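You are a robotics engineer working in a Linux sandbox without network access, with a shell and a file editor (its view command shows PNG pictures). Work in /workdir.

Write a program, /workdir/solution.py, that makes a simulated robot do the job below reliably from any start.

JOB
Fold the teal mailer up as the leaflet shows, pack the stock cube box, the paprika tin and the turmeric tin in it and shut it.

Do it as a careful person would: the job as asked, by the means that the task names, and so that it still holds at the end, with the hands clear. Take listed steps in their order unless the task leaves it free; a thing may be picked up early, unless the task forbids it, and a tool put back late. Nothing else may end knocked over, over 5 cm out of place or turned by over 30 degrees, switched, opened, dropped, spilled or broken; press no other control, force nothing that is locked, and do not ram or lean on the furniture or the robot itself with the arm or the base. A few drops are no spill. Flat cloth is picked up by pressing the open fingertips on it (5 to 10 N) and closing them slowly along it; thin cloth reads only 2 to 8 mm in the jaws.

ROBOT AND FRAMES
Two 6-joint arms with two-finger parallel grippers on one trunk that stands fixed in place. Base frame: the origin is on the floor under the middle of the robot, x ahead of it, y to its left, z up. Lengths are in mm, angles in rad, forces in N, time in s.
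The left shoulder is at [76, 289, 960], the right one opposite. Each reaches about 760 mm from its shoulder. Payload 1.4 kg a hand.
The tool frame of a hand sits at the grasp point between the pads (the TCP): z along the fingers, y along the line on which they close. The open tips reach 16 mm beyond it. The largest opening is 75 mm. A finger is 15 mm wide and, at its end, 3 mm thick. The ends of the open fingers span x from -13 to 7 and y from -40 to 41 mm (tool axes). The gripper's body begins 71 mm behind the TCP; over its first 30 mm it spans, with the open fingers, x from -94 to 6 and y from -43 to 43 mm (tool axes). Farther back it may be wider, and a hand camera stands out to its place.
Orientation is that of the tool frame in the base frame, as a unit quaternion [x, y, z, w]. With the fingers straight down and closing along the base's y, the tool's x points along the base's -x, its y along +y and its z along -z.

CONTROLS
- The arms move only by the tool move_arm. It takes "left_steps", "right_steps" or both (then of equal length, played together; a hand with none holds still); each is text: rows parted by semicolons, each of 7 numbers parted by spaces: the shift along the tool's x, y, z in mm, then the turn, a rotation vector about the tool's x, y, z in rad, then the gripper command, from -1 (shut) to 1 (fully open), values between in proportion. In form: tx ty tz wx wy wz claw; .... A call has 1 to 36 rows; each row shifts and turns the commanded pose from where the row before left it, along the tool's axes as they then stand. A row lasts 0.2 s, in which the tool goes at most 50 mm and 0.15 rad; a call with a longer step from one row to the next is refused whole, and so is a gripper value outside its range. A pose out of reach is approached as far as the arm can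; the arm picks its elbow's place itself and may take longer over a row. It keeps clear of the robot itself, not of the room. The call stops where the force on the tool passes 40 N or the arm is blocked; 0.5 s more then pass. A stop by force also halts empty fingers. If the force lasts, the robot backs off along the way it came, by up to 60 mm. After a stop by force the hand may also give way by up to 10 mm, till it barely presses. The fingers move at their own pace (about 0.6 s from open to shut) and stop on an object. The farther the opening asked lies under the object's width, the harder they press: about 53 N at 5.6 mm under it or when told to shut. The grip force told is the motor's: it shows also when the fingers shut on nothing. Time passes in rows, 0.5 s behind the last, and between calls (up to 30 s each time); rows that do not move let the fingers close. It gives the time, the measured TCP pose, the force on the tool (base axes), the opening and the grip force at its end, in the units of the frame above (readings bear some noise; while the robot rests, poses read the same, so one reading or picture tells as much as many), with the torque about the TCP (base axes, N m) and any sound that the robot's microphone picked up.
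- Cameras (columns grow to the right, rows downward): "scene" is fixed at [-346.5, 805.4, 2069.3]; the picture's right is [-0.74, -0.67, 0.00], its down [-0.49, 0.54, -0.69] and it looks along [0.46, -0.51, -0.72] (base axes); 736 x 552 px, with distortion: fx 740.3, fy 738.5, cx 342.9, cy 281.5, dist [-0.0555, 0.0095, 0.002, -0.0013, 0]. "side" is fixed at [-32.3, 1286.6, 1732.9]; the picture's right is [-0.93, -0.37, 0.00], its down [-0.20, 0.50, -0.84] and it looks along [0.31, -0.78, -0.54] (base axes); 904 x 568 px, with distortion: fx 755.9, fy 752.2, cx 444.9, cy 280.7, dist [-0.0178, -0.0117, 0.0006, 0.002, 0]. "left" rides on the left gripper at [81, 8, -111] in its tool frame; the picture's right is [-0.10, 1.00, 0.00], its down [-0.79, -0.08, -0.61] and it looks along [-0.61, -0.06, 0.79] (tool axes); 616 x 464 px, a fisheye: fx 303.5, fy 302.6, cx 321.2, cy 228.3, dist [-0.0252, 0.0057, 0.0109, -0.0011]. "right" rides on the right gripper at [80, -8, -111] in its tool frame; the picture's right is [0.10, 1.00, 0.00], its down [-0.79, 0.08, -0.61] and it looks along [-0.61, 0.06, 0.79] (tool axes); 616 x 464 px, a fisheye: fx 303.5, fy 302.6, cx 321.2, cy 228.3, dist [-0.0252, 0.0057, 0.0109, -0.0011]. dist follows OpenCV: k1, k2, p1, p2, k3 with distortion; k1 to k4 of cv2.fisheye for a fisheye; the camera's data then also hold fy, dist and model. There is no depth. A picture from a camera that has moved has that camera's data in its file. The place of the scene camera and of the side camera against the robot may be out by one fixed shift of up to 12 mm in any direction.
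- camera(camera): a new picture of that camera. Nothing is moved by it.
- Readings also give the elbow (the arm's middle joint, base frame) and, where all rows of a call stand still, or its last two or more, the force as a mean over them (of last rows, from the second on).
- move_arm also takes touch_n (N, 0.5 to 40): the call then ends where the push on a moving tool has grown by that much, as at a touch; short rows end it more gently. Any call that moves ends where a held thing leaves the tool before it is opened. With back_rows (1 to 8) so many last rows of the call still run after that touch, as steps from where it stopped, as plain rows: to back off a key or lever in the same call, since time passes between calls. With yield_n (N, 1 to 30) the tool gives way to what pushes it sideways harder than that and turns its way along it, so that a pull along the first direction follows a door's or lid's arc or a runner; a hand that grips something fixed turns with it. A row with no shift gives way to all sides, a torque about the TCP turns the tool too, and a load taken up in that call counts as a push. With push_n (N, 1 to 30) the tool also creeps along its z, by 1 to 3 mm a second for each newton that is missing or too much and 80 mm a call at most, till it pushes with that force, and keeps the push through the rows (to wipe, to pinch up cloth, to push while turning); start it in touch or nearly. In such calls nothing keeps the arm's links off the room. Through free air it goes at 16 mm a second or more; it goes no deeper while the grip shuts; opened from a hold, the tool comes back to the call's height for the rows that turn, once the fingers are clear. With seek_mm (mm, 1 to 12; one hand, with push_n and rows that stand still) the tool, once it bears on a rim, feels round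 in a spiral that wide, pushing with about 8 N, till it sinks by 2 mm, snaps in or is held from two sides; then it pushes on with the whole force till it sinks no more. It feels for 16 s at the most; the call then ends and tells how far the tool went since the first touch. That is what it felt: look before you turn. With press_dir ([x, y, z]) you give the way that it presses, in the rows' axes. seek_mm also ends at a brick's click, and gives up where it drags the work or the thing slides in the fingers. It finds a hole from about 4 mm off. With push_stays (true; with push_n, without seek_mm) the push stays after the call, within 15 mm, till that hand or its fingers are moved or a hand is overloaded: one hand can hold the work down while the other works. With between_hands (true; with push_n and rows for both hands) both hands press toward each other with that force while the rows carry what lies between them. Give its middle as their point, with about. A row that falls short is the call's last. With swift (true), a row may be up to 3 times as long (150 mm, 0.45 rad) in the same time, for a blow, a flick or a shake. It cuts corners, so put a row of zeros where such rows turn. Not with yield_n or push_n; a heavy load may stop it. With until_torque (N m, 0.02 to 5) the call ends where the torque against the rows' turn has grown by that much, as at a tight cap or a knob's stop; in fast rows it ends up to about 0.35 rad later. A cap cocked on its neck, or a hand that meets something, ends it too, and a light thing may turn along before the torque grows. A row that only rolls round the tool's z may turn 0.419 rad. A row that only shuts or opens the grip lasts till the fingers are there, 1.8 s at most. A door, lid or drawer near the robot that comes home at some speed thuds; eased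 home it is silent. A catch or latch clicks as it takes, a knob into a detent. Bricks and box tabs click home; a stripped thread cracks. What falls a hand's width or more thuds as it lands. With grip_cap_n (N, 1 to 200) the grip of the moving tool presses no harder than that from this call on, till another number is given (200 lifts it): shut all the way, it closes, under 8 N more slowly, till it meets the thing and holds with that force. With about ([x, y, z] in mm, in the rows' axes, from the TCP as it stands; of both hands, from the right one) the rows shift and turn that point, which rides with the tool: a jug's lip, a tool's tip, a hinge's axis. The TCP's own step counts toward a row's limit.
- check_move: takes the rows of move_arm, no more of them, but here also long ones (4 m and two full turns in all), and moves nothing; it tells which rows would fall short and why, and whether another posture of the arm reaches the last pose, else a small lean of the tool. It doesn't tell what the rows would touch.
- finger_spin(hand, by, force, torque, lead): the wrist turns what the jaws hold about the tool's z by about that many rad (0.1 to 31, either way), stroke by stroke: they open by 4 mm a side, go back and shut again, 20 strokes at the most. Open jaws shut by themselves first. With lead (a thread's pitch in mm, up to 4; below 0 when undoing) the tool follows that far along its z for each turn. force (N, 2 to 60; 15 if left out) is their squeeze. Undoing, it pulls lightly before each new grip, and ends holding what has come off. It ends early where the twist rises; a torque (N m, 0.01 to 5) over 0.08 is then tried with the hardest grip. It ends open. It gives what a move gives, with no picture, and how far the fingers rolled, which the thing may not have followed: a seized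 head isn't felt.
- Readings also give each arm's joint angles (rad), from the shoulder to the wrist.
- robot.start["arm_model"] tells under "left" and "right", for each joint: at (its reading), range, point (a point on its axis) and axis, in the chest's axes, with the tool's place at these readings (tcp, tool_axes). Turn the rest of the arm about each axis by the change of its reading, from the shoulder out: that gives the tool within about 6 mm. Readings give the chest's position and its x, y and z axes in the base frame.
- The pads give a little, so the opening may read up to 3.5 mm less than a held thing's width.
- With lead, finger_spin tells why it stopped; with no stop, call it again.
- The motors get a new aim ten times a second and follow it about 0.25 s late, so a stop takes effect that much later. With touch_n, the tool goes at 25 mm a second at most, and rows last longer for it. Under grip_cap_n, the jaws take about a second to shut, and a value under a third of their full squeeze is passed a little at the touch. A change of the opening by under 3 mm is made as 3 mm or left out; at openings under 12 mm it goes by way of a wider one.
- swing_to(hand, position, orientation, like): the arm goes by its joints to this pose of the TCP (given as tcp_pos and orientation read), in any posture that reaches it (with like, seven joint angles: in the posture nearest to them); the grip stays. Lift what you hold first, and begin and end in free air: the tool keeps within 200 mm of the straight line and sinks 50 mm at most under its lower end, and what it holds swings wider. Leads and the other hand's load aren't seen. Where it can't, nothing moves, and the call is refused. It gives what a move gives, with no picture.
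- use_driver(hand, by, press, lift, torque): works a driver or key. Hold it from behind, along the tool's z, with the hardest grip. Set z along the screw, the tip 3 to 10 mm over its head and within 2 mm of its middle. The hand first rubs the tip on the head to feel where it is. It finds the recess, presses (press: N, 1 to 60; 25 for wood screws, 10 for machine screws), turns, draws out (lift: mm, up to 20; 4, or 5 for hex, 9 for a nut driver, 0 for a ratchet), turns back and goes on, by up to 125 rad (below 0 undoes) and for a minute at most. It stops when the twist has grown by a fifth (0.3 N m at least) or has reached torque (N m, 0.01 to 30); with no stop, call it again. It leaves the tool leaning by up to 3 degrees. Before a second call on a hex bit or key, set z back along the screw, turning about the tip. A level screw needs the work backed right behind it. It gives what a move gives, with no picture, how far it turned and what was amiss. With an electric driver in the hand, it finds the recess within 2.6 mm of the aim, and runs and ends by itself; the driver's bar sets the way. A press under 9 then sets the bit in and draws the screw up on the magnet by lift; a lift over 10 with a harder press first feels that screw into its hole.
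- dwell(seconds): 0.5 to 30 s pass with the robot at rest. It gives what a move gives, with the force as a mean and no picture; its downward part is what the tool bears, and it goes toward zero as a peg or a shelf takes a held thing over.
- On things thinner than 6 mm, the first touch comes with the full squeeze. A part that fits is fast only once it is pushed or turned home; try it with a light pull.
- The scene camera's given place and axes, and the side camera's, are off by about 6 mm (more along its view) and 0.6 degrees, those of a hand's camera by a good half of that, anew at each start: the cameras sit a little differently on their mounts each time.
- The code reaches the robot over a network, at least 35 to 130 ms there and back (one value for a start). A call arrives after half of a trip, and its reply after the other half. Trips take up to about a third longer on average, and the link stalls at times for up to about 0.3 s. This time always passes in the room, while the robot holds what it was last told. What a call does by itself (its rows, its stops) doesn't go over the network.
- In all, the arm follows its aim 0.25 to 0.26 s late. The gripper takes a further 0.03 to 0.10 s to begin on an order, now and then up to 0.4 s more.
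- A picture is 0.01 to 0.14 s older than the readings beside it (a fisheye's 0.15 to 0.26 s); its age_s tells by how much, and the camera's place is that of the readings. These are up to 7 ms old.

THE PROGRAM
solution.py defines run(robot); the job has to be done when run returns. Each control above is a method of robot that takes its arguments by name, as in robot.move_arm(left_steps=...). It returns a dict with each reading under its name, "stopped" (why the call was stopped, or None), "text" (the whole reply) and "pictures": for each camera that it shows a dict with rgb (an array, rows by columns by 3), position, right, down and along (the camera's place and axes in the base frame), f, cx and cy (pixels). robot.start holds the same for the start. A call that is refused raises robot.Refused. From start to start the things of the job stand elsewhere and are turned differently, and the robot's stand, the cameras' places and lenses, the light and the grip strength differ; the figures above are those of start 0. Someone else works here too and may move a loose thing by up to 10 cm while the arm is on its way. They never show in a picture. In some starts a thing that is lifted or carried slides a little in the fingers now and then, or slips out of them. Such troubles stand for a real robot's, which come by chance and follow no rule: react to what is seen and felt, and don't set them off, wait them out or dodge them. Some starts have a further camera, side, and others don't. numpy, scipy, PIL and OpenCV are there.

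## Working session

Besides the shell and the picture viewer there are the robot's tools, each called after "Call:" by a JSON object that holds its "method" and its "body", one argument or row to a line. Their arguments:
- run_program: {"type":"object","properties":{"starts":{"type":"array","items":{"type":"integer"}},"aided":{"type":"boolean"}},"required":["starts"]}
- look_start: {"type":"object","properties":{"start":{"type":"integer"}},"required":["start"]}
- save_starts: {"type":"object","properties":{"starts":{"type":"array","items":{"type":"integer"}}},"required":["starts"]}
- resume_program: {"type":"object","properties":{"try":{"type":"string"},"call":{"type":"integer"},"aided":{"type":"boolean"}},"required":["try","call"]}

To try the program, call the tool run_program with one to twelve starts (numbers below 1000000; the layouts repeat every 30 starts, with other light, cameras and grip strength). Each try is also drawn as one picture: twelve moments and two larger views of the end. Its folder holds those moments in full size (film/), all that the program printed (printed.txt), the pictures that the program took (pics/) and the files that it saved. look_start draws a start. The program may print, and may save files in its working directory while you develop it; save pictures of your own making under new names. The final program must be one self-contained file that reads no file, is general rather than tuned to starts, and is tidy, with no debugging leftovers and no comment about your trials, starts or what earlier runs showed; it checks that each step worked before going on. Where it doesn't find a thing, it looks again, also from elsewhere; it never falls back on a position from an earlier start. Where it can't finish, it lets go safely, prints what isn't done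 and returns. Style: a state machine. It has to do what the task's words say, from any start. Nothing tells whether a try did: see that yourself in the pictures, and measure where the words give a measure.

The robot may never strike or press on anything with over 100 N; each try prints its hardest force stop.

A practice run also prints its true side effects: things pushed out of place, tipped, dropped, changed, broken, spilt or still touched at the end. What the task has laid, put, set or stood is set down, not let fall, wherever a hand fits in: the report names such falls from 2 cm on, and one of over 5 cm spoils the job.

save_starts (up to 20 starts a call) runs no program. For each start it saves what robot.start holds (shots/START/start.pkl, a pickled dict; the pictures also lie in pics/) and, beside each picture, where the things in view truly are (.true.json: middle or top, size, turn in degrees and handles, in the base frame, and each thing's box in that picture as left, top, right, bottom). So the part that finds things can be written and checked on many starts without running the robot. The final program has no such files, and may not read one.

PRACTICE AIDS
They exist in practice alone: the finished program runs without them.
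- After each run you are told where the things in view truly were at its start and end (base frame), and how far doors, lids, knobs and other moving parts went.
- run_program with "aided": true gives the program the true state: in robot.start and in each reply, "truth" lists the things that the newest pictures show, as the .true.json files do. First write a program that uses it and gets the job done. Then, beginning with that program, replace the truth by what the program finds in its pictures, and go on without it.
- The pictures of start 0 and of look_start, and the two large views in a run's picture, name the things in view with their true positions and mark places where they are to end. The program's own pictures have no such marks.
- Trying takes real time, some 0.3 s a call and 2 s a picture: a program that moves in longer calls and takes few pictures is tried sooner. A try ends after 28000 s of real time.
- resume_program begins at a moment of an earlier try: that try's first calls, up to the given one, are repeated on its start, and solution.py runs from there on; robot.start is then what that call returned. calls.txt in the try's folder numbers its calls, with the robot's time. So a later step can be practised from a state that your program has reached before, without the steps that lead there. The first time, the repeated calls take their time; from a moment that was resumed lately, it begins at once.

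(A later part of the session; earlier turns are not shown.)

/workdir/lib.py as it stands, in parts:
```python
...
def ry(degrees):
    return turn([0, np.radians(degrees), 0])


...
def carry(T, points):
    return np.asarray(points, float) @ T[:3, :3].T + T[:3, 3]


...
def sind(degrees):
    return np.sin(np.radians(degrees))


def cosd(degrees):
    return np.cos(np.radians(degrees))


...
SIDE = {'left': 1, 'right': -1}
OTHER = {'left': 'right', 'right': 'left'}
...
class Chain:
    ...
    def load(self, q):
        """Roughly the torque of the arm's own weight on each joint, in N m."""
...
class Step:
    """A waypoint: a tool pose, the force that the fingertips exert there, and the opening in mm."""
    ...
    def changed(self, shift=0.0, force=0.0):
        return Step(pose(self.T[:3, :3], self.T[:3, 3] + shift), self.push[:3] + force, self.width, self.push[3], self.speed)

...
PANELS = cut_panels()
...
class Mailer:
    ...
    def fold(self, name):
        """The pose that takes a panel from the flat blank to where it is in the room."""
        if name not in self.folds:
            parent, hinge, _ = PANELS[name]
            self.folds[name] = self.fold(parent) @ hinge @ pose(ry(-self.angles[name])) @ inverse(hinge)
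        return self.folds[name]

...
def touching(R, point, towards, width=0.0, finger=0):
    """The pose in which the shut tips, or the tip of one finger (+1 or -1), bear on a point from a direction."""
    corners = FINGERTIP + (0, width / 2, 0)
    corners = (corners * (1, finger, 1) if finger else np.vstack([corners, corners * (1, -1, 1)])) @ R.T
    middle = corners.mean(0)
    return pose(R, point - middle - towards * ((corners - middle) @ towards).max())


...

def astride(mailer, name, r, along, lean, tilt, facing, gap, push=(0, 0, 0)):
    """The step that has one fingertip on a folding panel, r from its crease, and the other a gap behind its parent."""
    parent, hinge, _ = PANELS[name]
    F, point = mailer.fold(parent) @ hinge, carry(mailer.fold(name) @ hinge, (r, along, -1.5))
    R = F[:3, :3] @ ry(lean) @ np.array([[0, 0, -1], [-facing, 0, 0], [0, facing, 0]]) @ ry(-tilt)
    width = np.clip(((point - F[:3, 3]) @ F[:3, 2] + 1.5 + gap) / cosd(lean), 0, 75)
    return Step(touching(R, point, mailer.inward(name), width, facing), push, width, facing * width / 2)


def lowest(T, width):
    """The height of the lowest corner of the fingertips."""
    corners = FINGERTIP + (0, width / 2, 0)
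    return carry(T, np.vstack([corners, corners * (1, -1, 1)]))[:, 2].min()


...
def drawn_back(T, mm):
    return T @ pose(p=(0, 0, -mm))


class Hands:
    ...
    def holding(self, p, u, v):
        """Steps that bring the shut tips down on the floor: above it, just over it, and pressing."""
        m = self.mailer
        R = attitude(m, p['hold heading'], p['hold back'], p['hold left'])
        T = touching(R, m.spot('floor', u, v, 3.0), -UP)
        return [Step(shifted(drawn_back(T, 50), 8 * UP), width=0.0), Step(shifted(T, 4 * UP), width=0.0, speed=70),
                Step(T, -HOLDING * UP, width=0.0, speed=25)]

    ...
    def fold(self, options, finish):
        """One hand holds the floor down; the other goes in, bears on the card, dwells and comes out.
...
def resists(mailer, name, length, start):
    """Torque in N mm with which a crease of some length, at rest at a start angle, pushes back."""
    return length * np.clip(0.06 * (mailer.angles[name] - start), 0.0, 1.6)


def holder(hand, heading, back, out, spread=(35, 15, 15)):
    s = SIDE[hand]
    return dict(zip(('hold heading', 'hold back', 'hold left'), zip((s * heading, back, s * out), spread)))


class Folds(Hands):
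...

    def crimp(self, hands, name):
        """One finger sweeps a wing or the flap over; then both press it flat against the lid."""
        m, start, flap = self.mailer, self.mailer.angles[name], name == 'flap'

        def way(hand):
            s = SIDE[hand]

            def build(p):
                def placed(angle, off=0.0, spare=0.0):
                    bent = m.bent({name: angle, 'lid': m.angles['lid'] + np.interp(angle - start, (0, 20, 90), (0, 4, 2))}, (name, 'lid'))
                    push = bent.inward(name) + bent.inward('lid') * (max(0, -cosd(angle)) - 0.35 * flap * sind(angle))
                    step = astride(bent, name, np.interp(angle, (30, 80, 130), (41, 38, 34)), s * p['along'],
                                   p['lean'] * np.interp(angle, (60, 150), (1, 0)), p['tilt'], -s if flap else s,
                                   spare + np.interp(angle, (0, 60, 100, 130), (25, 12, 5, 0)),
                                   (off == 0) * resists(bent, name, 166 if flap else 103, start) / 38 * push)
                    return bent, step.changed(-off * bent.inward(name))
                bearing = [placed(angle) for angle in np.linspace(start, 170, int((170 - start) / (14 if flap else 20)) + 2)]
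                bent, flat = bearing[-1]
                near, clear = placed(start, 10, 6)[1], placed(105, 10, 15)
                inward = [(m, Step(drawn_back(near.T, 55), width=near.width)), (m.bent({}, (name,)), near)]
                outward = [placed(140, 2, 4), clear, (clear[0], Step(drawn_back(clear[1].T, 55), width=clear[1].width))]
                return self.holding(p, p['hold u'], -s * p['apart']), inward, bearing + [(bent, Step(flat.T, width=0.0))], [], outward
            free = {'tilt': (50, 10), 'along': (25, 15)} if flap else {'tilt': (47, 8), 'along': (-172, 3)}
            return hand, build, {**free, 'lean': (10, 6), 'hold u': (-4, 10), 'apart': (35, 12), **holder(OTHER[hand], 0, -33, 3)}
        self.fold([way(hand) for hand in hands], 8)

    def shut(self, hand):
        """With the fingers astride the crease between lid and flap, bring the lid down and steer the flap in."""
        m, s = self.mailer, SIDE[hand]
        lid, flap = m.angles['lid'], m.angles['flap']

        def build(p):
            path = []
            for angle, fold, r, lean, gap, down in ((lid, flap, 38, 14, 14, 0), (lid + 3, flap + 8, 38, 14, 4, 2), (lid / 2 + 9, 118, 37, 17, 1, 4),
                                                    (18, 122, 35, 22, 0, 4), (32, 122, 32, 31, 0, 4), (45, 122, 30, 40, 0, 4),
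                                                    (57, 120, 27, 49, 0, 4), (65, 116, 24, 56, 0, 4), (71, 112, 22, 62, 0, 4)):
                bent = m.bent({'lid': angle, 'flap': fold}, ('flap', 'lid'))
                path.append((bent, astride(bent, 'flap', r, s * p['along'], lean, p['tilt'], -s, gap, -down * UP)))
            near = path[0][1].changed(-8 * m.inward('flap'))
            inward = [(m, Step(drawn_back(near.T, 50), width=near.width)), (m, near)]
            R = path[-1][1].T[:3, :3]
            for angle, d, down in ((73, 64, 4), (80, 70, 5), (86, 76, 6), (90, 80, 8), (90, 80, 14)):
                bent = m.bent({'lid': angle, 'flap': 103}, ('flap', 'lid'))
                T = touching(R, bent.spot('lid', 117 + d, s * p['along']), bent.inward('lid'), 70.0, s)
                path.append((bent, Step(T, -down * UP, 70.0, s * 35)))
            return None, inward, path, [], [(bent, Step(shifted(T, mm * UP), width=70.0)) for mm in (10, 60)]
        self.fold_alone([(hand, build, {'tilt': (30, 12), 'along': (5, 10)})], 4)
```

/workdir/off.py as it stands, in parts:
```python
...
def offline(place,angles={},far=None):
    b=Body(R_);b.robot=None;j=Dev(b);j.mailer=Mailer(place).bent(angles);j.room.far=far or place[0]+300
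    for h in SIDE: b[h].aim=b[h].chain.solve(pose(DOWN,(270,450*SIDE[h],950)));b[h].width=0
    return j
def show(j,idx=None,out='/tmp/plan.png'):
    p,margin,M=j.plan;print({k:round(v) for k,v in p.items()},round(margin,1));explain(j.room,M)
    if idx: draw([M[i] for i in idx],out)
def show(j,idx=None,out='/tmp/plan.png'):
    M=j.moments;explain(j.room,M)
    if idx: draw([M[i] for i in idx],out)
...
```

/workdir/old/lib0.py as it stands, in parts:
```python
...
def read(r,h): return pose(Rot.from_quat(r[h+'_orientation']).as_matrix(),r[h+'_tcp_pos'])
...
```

```bash
cd /workdir && python3 - <<'E'
s=open('src/g_hands.py').read()
a=s.index("def astride(");b=s.index("def lowest(")
s=s[:a]+'''def astride(mailer, name, r, along, lean, tilt, facing, gap, push=(0, 0, 0), over=0.0):
    """The step that has one fingertip on a folding panel, r from its crease, and the other a gap behind its parent.
    The first finger may reach some way over the panel's edge, which then lies on its pad."""
    parent, hinge, _ = PANELS[name]
    F, point = mailer.fold(parent) @ hinge, carry(mailer.fold(name) @ hinge, (r, along, -1.5))
    R = F[:3, :3] @ ry(lean) @ np.array([[0, 0, -1], [-facing, 0, 0], [0, facing, 0]])
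    point, towards = point + over * R[:, 2], -facing * R[:, 1] if over else mailer.inward(name)
    width = np.clip(((point - F[:3, 3]) @ F[:3, 2] + 1.5 + gap) / cosd(lean), 0, 75)
    return Step(touching(R @ ry(-tilt), point, towards, width, facing), push, width, facing * width / 2)


'''+s[b:]
open('src/g_hands.py','w').write(s)
s=open('src/h_folds.py').read()
a=s.index("    def crimp(");b=s.index("    def shut(")
s=s[:a]+'''    def crimp(self, hands, name):
        """One finger sweeps a wing over, or draws the flap down by its edge; then both press it flat against the lid."""
        m, start, flap = self.mailer, self.mailer.angles[name], name == 'flap'

        def way(hand):
            s = SIDE[hand]

            def build(p):
                def placed(angle, push=1, free=0.0):
                    bent = m.bent({name: angle, 'lid': m.angles['lid'] + np.interp(angle - start, (0, 20, 90), (0, 4, 2))}, (name, 'lid'))
                    torque, normal, ahead = push * resists(bent, name, 166 if flap else 103, start - 8), bent.inward(name), bent.inward('lid')
                    if flap:
                        r, over, lean = (np.interp(angle, (100, 115, 135, 160), row) for row in ((51, 51, 40, 34), (9, 3, 0, 0), (32, 24, 12, 0)))
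                        gap, force = 1, torque / 42 * (normal + ahead * (max(0, -cosd(angle)) - 0.3 * sind(angle)))
                    else:
                        r, over, lean = np.interp(angle, (30, 80, 130), (41, 38, 34)), 0, np.interp(angle, (60, 150), (p['lean'], 0))
                        gap, force = np.interp(angle, (0, 60, 100, 130), (25, 12, 5, 0)), torque / 38 * (normal + ahead * max(0, -cosd(angle)))
                    step = astride(bent, name, r, s * p['along'], min(lean, 15) if free else lean, p['tilt'], -s if flap else s,
                                   gap + 2 * free, force, over)
                    return bent, step.changed(free * ahead if over else -free * normal)
                bearing = [placed(angle) for angle in np.linspace(start, 170, int((170 - start) / (14 if flap else 20)) + 2)]
                bent, flat = bearing[-1]
                near, (rest, clear) = placed(start, 0, 10)[1], placed(103, 0, 10)
                inward = [(m, Step(drawn_back(near.T, 55), width=near.width)), (m.bent({}, (name,)), near)]
                outward = [placed(140, 0, 2), (rest, clear), (rest, Step(drawn_back(clear.T, 55), width=clear.width))]
                return self.holding(p, p['hold u'], -s * p['apart']), inward, bearing + [(bent, Step(flat.T, width=0.0))], [], outward
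            free = {'tilt': (50, 10), 'along': (25, 15)} if flap else {'tilt': (47, 8), 'along': (-172, 3), 'lean': (10, 6)}
            return hand, build, {**free, 'hold u': (-4, 10), 'apart': (35, 12), **holder(OTHER[hand], 0, -33, 3)}
        self.fold([way(hand) for hand in hands], 8)

'''+s[b:]
open('src/h_folds.py','w').write(s)
E
cat src/[a-y]_*.py > lib.py
cat > /tmp/t.py <<'E'
exec(open('off.py').read())
d=pickle.load(open('runs/078_start11/ck_wl.pkl','rb'))
j=offline(d['place'],d['angles'],700)
j.crimp(['left'],'flap');show(j,[1,2,5,7,10])
d=pickle.load(open('runs/077_start11/ck_twist.pkl','rb'))
j=offline(d['place'],d['angles'],700)
j.crimp(['left'],'flap');show(j)
E
python3 /tmp/t.py 2>&1 | cut -c1-150 | awk '!/^ +[0-9]+ [rl]:card=[3-7]$/'
```

```text
   plan left 3.7 tilt=51 along=39 hold u=-3 apart=25 hold heading=14 hold back=-34 hold left=-9
   1 r:card=4 arms=7
   7 l:card=7 r:card=4
   8 l:card=5 r:card=4
   9 l:card=6 r:card=4
   10 l:card=4 r:card=4
   11 l:card=4 r:card=4
   12 l:card=6 r:card=4
   13 r:card=4 arms=4
   plan left -6.8 tilt=63 along=12 hold u=16 apart=49 hold heading=-61 hold back=-35 hold left=4
   1 r:card=-7
   2 l:joint=-3 r:card=-7
   3 l:card=8 r:card=-7
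   4 l:card=-1 r:card=-7
   5 l:card=-4 r:card=-7
   6 l:card=-2 r:card=-7
   7 l:card=2 r:card=-7
   8 l:card=2 r:card=-7
   9 l:card=3 r:card=-7
   10 l:card=2 r:card=-7
   11 l:card=2 r:card=-7
   12 l:card=3 r:card=-7
   13 l:card=4 r:card=-7
```

View /tmp/plan.png

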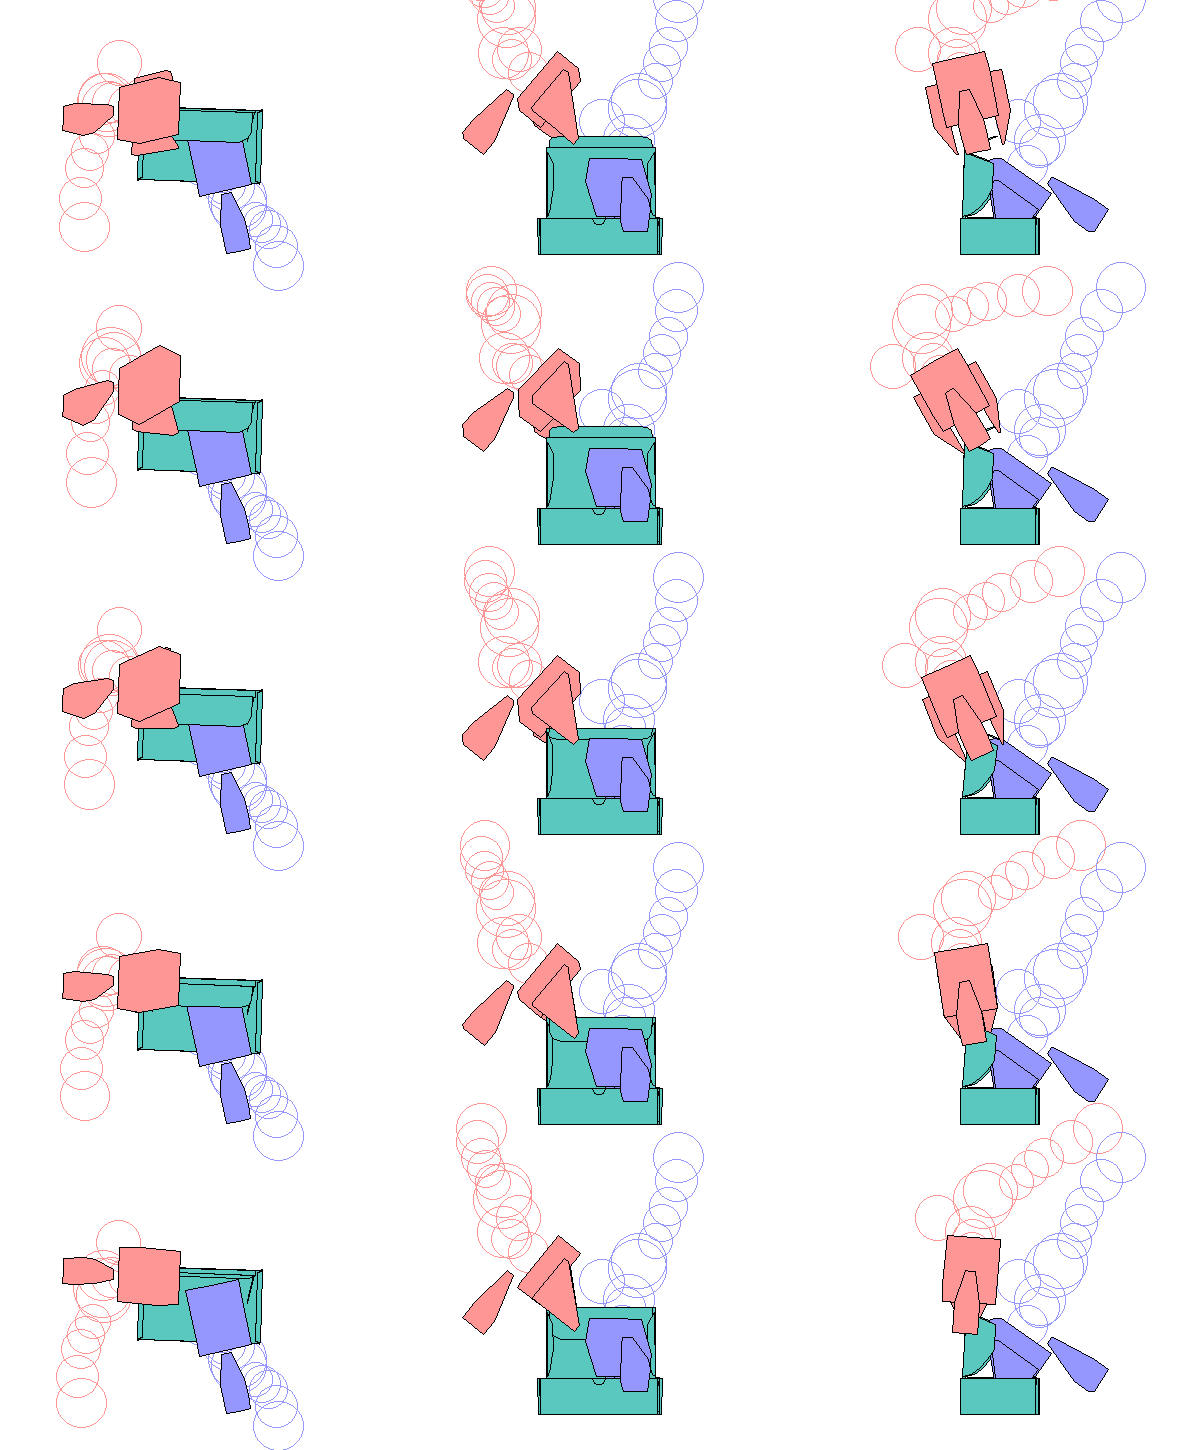

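```bash
cd /workdir && ls && wc -l src/* && cat mk.sh pr.sh && cat src/a_geom.py src/b_cam.py
```

```text
e.py
g1.py
g2.py
g3.py
guard_data.pkl
guard_fit.pkl
lib.py
mk.sh
mont.py
off.py
old
parts.py
pics
pr.sh
rect.py
runs
shots
solution.py
src
start0
summ.py
top.py
x_cal.py
x_dev.py
x_f.py
x_pin2.py
x_pin3.py
x_pinch.py
x_util.py
  153 src/a_geom.py
  122 src/b_cam.py
  180 src/c_arm.py
   69 src/d_flat.py
  104 src/e_model.py
  189 src/f_room.py
  266 src/g_hands.py
  377 src/h_folds.py
   73 src/z_dev.py
 1533 total
#!/bin/bash
# mk.sh exp.py : experiment program = library + aids + experiment
cat src/[a-y]_*.py src/z_dev.py "$@" > solution.py
#!/bin/bash
d=$(ls -d runs/${1:-*}* | tail -1); cut -c1-${W:-175} $d/printed.txt
from itertools import product

import numpy as np
import cv2
from scipy.ndimage import map_coordinates
from scipy.optimize import least_squares
from scipy.spatial import ConvexHull
from scipy.spatial.transform import Rotation


# ---------------------------------------------------------------- geometry

def vec(*values):
    return np.array(values, float)


def unit(v):
    return np.asarray(v, float) / np.linalg.norm(v)


def turn(rotvec):
    return cv2.Rodrigues(np.asarray(rotvec, float))[0]


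def rotvec(R):
    return Rotation.from_matrix(R).as_rotvec()


def rx(degrees):
    return turn([np.radians(degrees), 0, 0])


def ry(degrees):
    return turn([0, np.radians(degrees), 0])


def rz(degrees):
    return turn([0, 0, np.radians(degrees)])


def pose(R=None, p=(0, 0, 0)):
    T = np.eye(4)
    if R is not None:
        T[:3, :3] = R
    T[:3, 3] = p
    return T


def nudge(x):
    """The pose made of a shift x[:3] and a rotation vector x[3:6]."""
    return pose(turn(x[3:6]), x[:3])


def inverse(T):
    return pose(T[:3, :3].T, -T[:3, :3].T @ T[:3, 3])


def carry(T, points):
    return np.asarray(points, float) @ T[:3, :3].T + T[:3, 3]


def blend(A, B, t):
    w = rotvec(A[:3, :3].T @ B[:3, :3])
    return pose(A[:3, :3] @ turn(w * t), A[:3, 3] * (1 - t) + B[:3, 3] * t)


def apart(A, B):
    """Distance in mm and angle in rad between two poses."""
    cosine = (np.trace(A[:3, :3].T @ B[:3, :3]) - 1) / 2
    return np.linalg.norm(A[:3, 3] - B[:3, 3]), np.arccos(np.clip(cosine, -1, 1))


def sind(degrees):
    return np.sin(np.radians(degrees))


def cosd(degrees):
    return np.cos(np.radians(degrees))


# ---------------------------------------------------------------- kinematics

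SIDE = {'left': 1, 'right': -1}
OTHER = {'left': 'right', 'right': 'left'}
DOWN = np.diag([-1.0, 1.0, -1.0])
TIP = vec(0, 0, 16)
LIMITS = np.array([[-2.583, 3.019], [-1.536, 2.059], [0.42, 3.054],
                   [-1.536, 1.536], [0.035, 3.107], [-2.059, 2.059]])


class Chain:
    """One arm as built: joint axes with all joints at zero, and both ways of solving it."""

    def __init__(self, side):
        y = 300.0 * side
        self.side = side
        self.shoulder = vec(60, y, 960)
        self.points = np.array([[60, y, 919], [80, y, 960], [80, y, 1224],
                                [20, y, 1469], [20, y, 1543], [20, y, 1543]])
        self.axes = np.array([[0, 0, -side], [0, 1, 0], [0, 1, 0],
                              [0, 1, 0], [-side, 0, 0], [0, 1, 0]], float)
        self.tool = pose(np.array([[1, 0, 0], [0, 0, -side], [0, side, 0]]),
                         [64, y - 166.3 * side, 1543])

    def links(self, q):
        """How each link has moved from where it is with all joints at zero."""
        T, moved = np.eye(4), []
        for p, a, angle in zip(self.points, self.axes, q):
            R = turn(a * angle)
            T = T @ pose(R, p - R @ p)
            moved.append(T)
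        return np.array(moved)

    def forward(self, q):
        """The tool's pose, and a point on each joint's axis with its direction."""
        moved = self.links(q)
        R = moved[:, :3, :3]
        return (moved[5] @ self.tool, (R @ self.points[..., None])[..., 0] + moved[:, :3, 3],
                (R @ self.axes[..., None])[..., 0])

    def solve(self, T):
        """Joint angles for a tool pose; beyond reach the elbow comes out past its limit."""
        x, z, upper, lower = T[:3, 0], T[:3, 2], 264.0, 252.24
        wrist = T[:3, 3] - 44 * x - 166.3 * z - self.shoulder
        heading = np.arctan2(wrist[1], wrist[0])
        out = vec(np.cos(heading), np.sin(heading), 0)
        lean = np.arccos(np.clip(-self.side * (z[1] * out[0] - z[0] * out[1]), -1, 1))
        pitch = np.arctan2(z @ out, z[2]) % (2 * np.pi)
        r, h = wrist @ out - 20 - 74 * np.sin(pitch), wrist[2] - 74 * np.cos(pitch)
        cosine = (r * r + h * h - upper ** 2 - lower ** 2) / (2 * upper * lower)
        bend = np.arccos(max(cosine, -1)) if cosine <= 1 else 1 - cosine
        lift = np.arctan2(r, h) - np.arctan2(lower * np.sin(bend), upper + lower * np.cos(bend))
        elbow = bend + np.arctan2(60, 245)
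        level = out * np.cos(pitch) - vec(0, 0, np.sin(pitch))
        roll = -self.side * np.arctan2(-T[:3, 1] @ level, level @ x)
        return vec(-self.side * heading, lift, elbow, pitch - lift - elbow, lean, roll)

    def load(self, q):
        """Roughly the torque of the arm's own weight on each joint, in N m."""
        T, points, axes = self.forward(q)
        masses = ((1, (points[1] + points[2]) / 2, 1.2), (2, (points[2] + points[3]) / 2, 0.9),
                  (3, points[4], 0.8), (5, carry(T, (-34, 0, -96)), 0.75))
        torque = np.zeros(6)
        for last, at, kg in masses:
            arm = at - points[:last + 1]
            a = axes[:last + 1]
            torque[:last + 1] += 0.00981 * kg * (a[:, 1] * arm[:, 0] - a[:, 0] * arm[:, 1])
        return torque


def leeway(q):
    """How far the nearest joint is from its limit, in rad."""
    return min((q - LIMITS[:, 0]).min(), (LIMITS[:, 1] - q).min())


# ---------------------------------------------------------------- cameras

MOUNTS = {'left': nudge(vec(80.4, 7.8, -111.1, -0.497, -0.547, 1.601)),
          'right': nudge(vec(80.3, -8.0, -111.0, -0.534, -0.484, 1.415))}


class View:
    """A picture with its lens and the pose of its camera."""

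    def __init__(self, picture):
        self.rgb = np.asarray(picture['rgb'])
        self.focal = vec(picture['f'], picture.get('fy', picture['f']))
        self.centre = vec(picture['cx'], picture['cy'])
        self.dist = np.r_[picture.get('dist', []), np.zeros(5)][:5]
        self.fisheye = picture.get('model') == 'fisheye'
        u, _, vt = np.linalg.svd(np.array([picture[k] for k in ('right', 'down', 'along')], float).T)
        self.pose = pose(u @ vt, picture['position'])
        self.size = self.rgb.shape[1::-1]
        colour = self.rgb.astype(np.float32)
        red, green, blue = colour.transpose(2, 0, 1)
        self.light = colour.mean(2)
        self.teal = (np.minimum(green, 1.15 * blue) - red) / (self.light + 10)

    def lens(self, X):
        """Pixels of points given in the camera's own axes."""
        d = self.dist
        if self.fisheye:
            r = np.hypot(X[..., 0], X[..., 1]) + 1e-9
            angle = np.minimum(np.arctan2(r, X[..., 2]), 1.9)
            s = angle * angle
            flat = X[..., :2] * (angle * (1 + s * (d[0] + s * (d[1] + s * (d[2] + s * d[3])))) / r)[..., None]
        else:
            depth = np.maximum(X[..., 2], 1.0)
            a, b = X[..., 0] / depth, X[..., 1] / depth
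            s = np.minimum(a * a + b * b, 2.0)
            k = 1 + s * (d[0] + s * (d[1] + s * d[4]))
            flat = np.stack([a * k + 2 * d[2] * a * b + d[3] * (s + 2 * a * a),
                             b * k + 2 * d[3] * a * b + d[2] * (s + 2 * b * b)], -1)
        return flat * self.focal + self.centre

    def project(self, points, camera=None):
        camera = self.pose if camera is None else camera
        return self.lens((np.asarray(points, float) - camera[:3, 3]) @ camera[:3, :3])

    def rays(self, pixels):
        """Directions of pixels, in the camera's own axes."""
        pixels = np.asarray(pixels, float).reshape(-1, 2)
        flat = (pixels - self.centre) / self.focal
        guess = flat.copy()
        for _ in range(8):
            r = np.linalg.norm(guess, axis=1, keepdims=True) + 1e-9
            if self.fisheye:
                X = np.c_[guess / r * np.sin(r), np.cos(r)]
            else:
                X = np.c_[guess, np.ones(len(guess))] / np.sqrt(1 + r * r)
            guess += flat - (self.lens(X) - self.centre) / self.focal
        return X

    def on_plane(self, pixels, height):
        rays = self.rays(pixels) @ self.pose[:3, :3].T
        return self.pose[:3, 3] + rays * ((height - self.pose[2, 3]) / rays[:, 2:])


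def sample(image, pixels, outside=0.0):
    return map_coordinates(image, [pixels[..., 1], pixels[..., 0]], order=1, cval=outside)


def across(view, points, along, camera):
    """Pixels of points on edges, and the edges' unit normals in the picture."""
    pixels = view.project(points, camera)
    tangent = view.project(points + along, camera) - pixels
    normal = np.c_[-tangent[:, 1], tangent[:, 0]]
    return pixels, normal / (np.linalg.norm(normal, axis=1, keepdims=True) + 1e-9)


def find_steps(image, pixels, normals, reach):
    """Along each normal the strongest rise of the image: offset, height, and the values either side."""
    offsets = np.arange(-reach - 1.5, reach + 1.6, 0.25)
    line = sample(image, pixels[:, None] + offsets[None, :, None] * normals[:, None])
    rise = line[:, 12:] - line[:, :-12]
    best = rise.argmax(1)
    rows = np.arange(len(best))
    window = line[rows[:, None], best[:, None] + np.arange(13)]
    height = rise[rows, best] * (best > 0) * (best < rise.shape[1] - 1)
    share = np.clip((window - window[:, :1]) / np.maximum(height, 1e-6)[:, None], 0, 1)
    where = offsets[best] + 0.25 * (12.5 - share.sum(1))
    return where, height, window[:, 0], window[:, -1]


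FINGER_EDGES = (((-6.2, 37.5, 14.6), (-32.1, 37.5, -21.4), 14, -1),
                ((3.9, 37.5, 14.6), (-3.8, 37.5, 14.6), 5, -1),
                ((5.6, 41.3, 13.0), (5.6, 44.4, -4.4), 14, 1),
                ((5.6, 38.2, 14.6), (5.6, 39.5, 14.6), 3, 0))


def find_mount(view, nominal):
    """How a hand camera sits on its tool, from the outline of the open fingertips."""
    points, along, outward = [], [], []
    for side in (-1, 1):
        for a, b, count, facing in FINGER_EDGES:
            a, b = vec(*a) * (1, side, 1), vec(*b) * (1, side, 1)
            points += list(a + np.linspace(0.05, 0.95, count)[:, None] * (b - a))
            along += [unit(b - a)] * count
            outward += [facing * side] * count
    points, along, outward = np.array(points), np.array(along), np.array(outward)
    x, green = np.zeros(6), view.rgb[..., 1].astype(np.float32)
    for reach in (14, 7, 3, 2):
        pixels, normals = across(view, points, along, nominal @ nudge(x))
        normals *= np.where(outward != 0, np.sign(normals[:, 0] * outward), -np.sign(normals[:, 1]))[:, None]
        where, height, dark, _ = find_steps(np.log(green + 30), pixels, normals, reach)
        if reach < 4:
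            where = find_steps(green, pixels, normals, reach)[0]
        good = (height > 0.25) & (dark < np.log(140))
        seen = pixels + where[:, None] * normals

        def misfit(x):
            off = ((view.project(points, nominal @ nudge(x)) - seen) * normals).sum(1)
            return np.r_[off * good / 0.4, x[:3] / 3, x[3:] / 0.005]
        x = least_squares(misfit, x, loss='soft_l1').x
    return x if good.mean() > 0.6 else None
```

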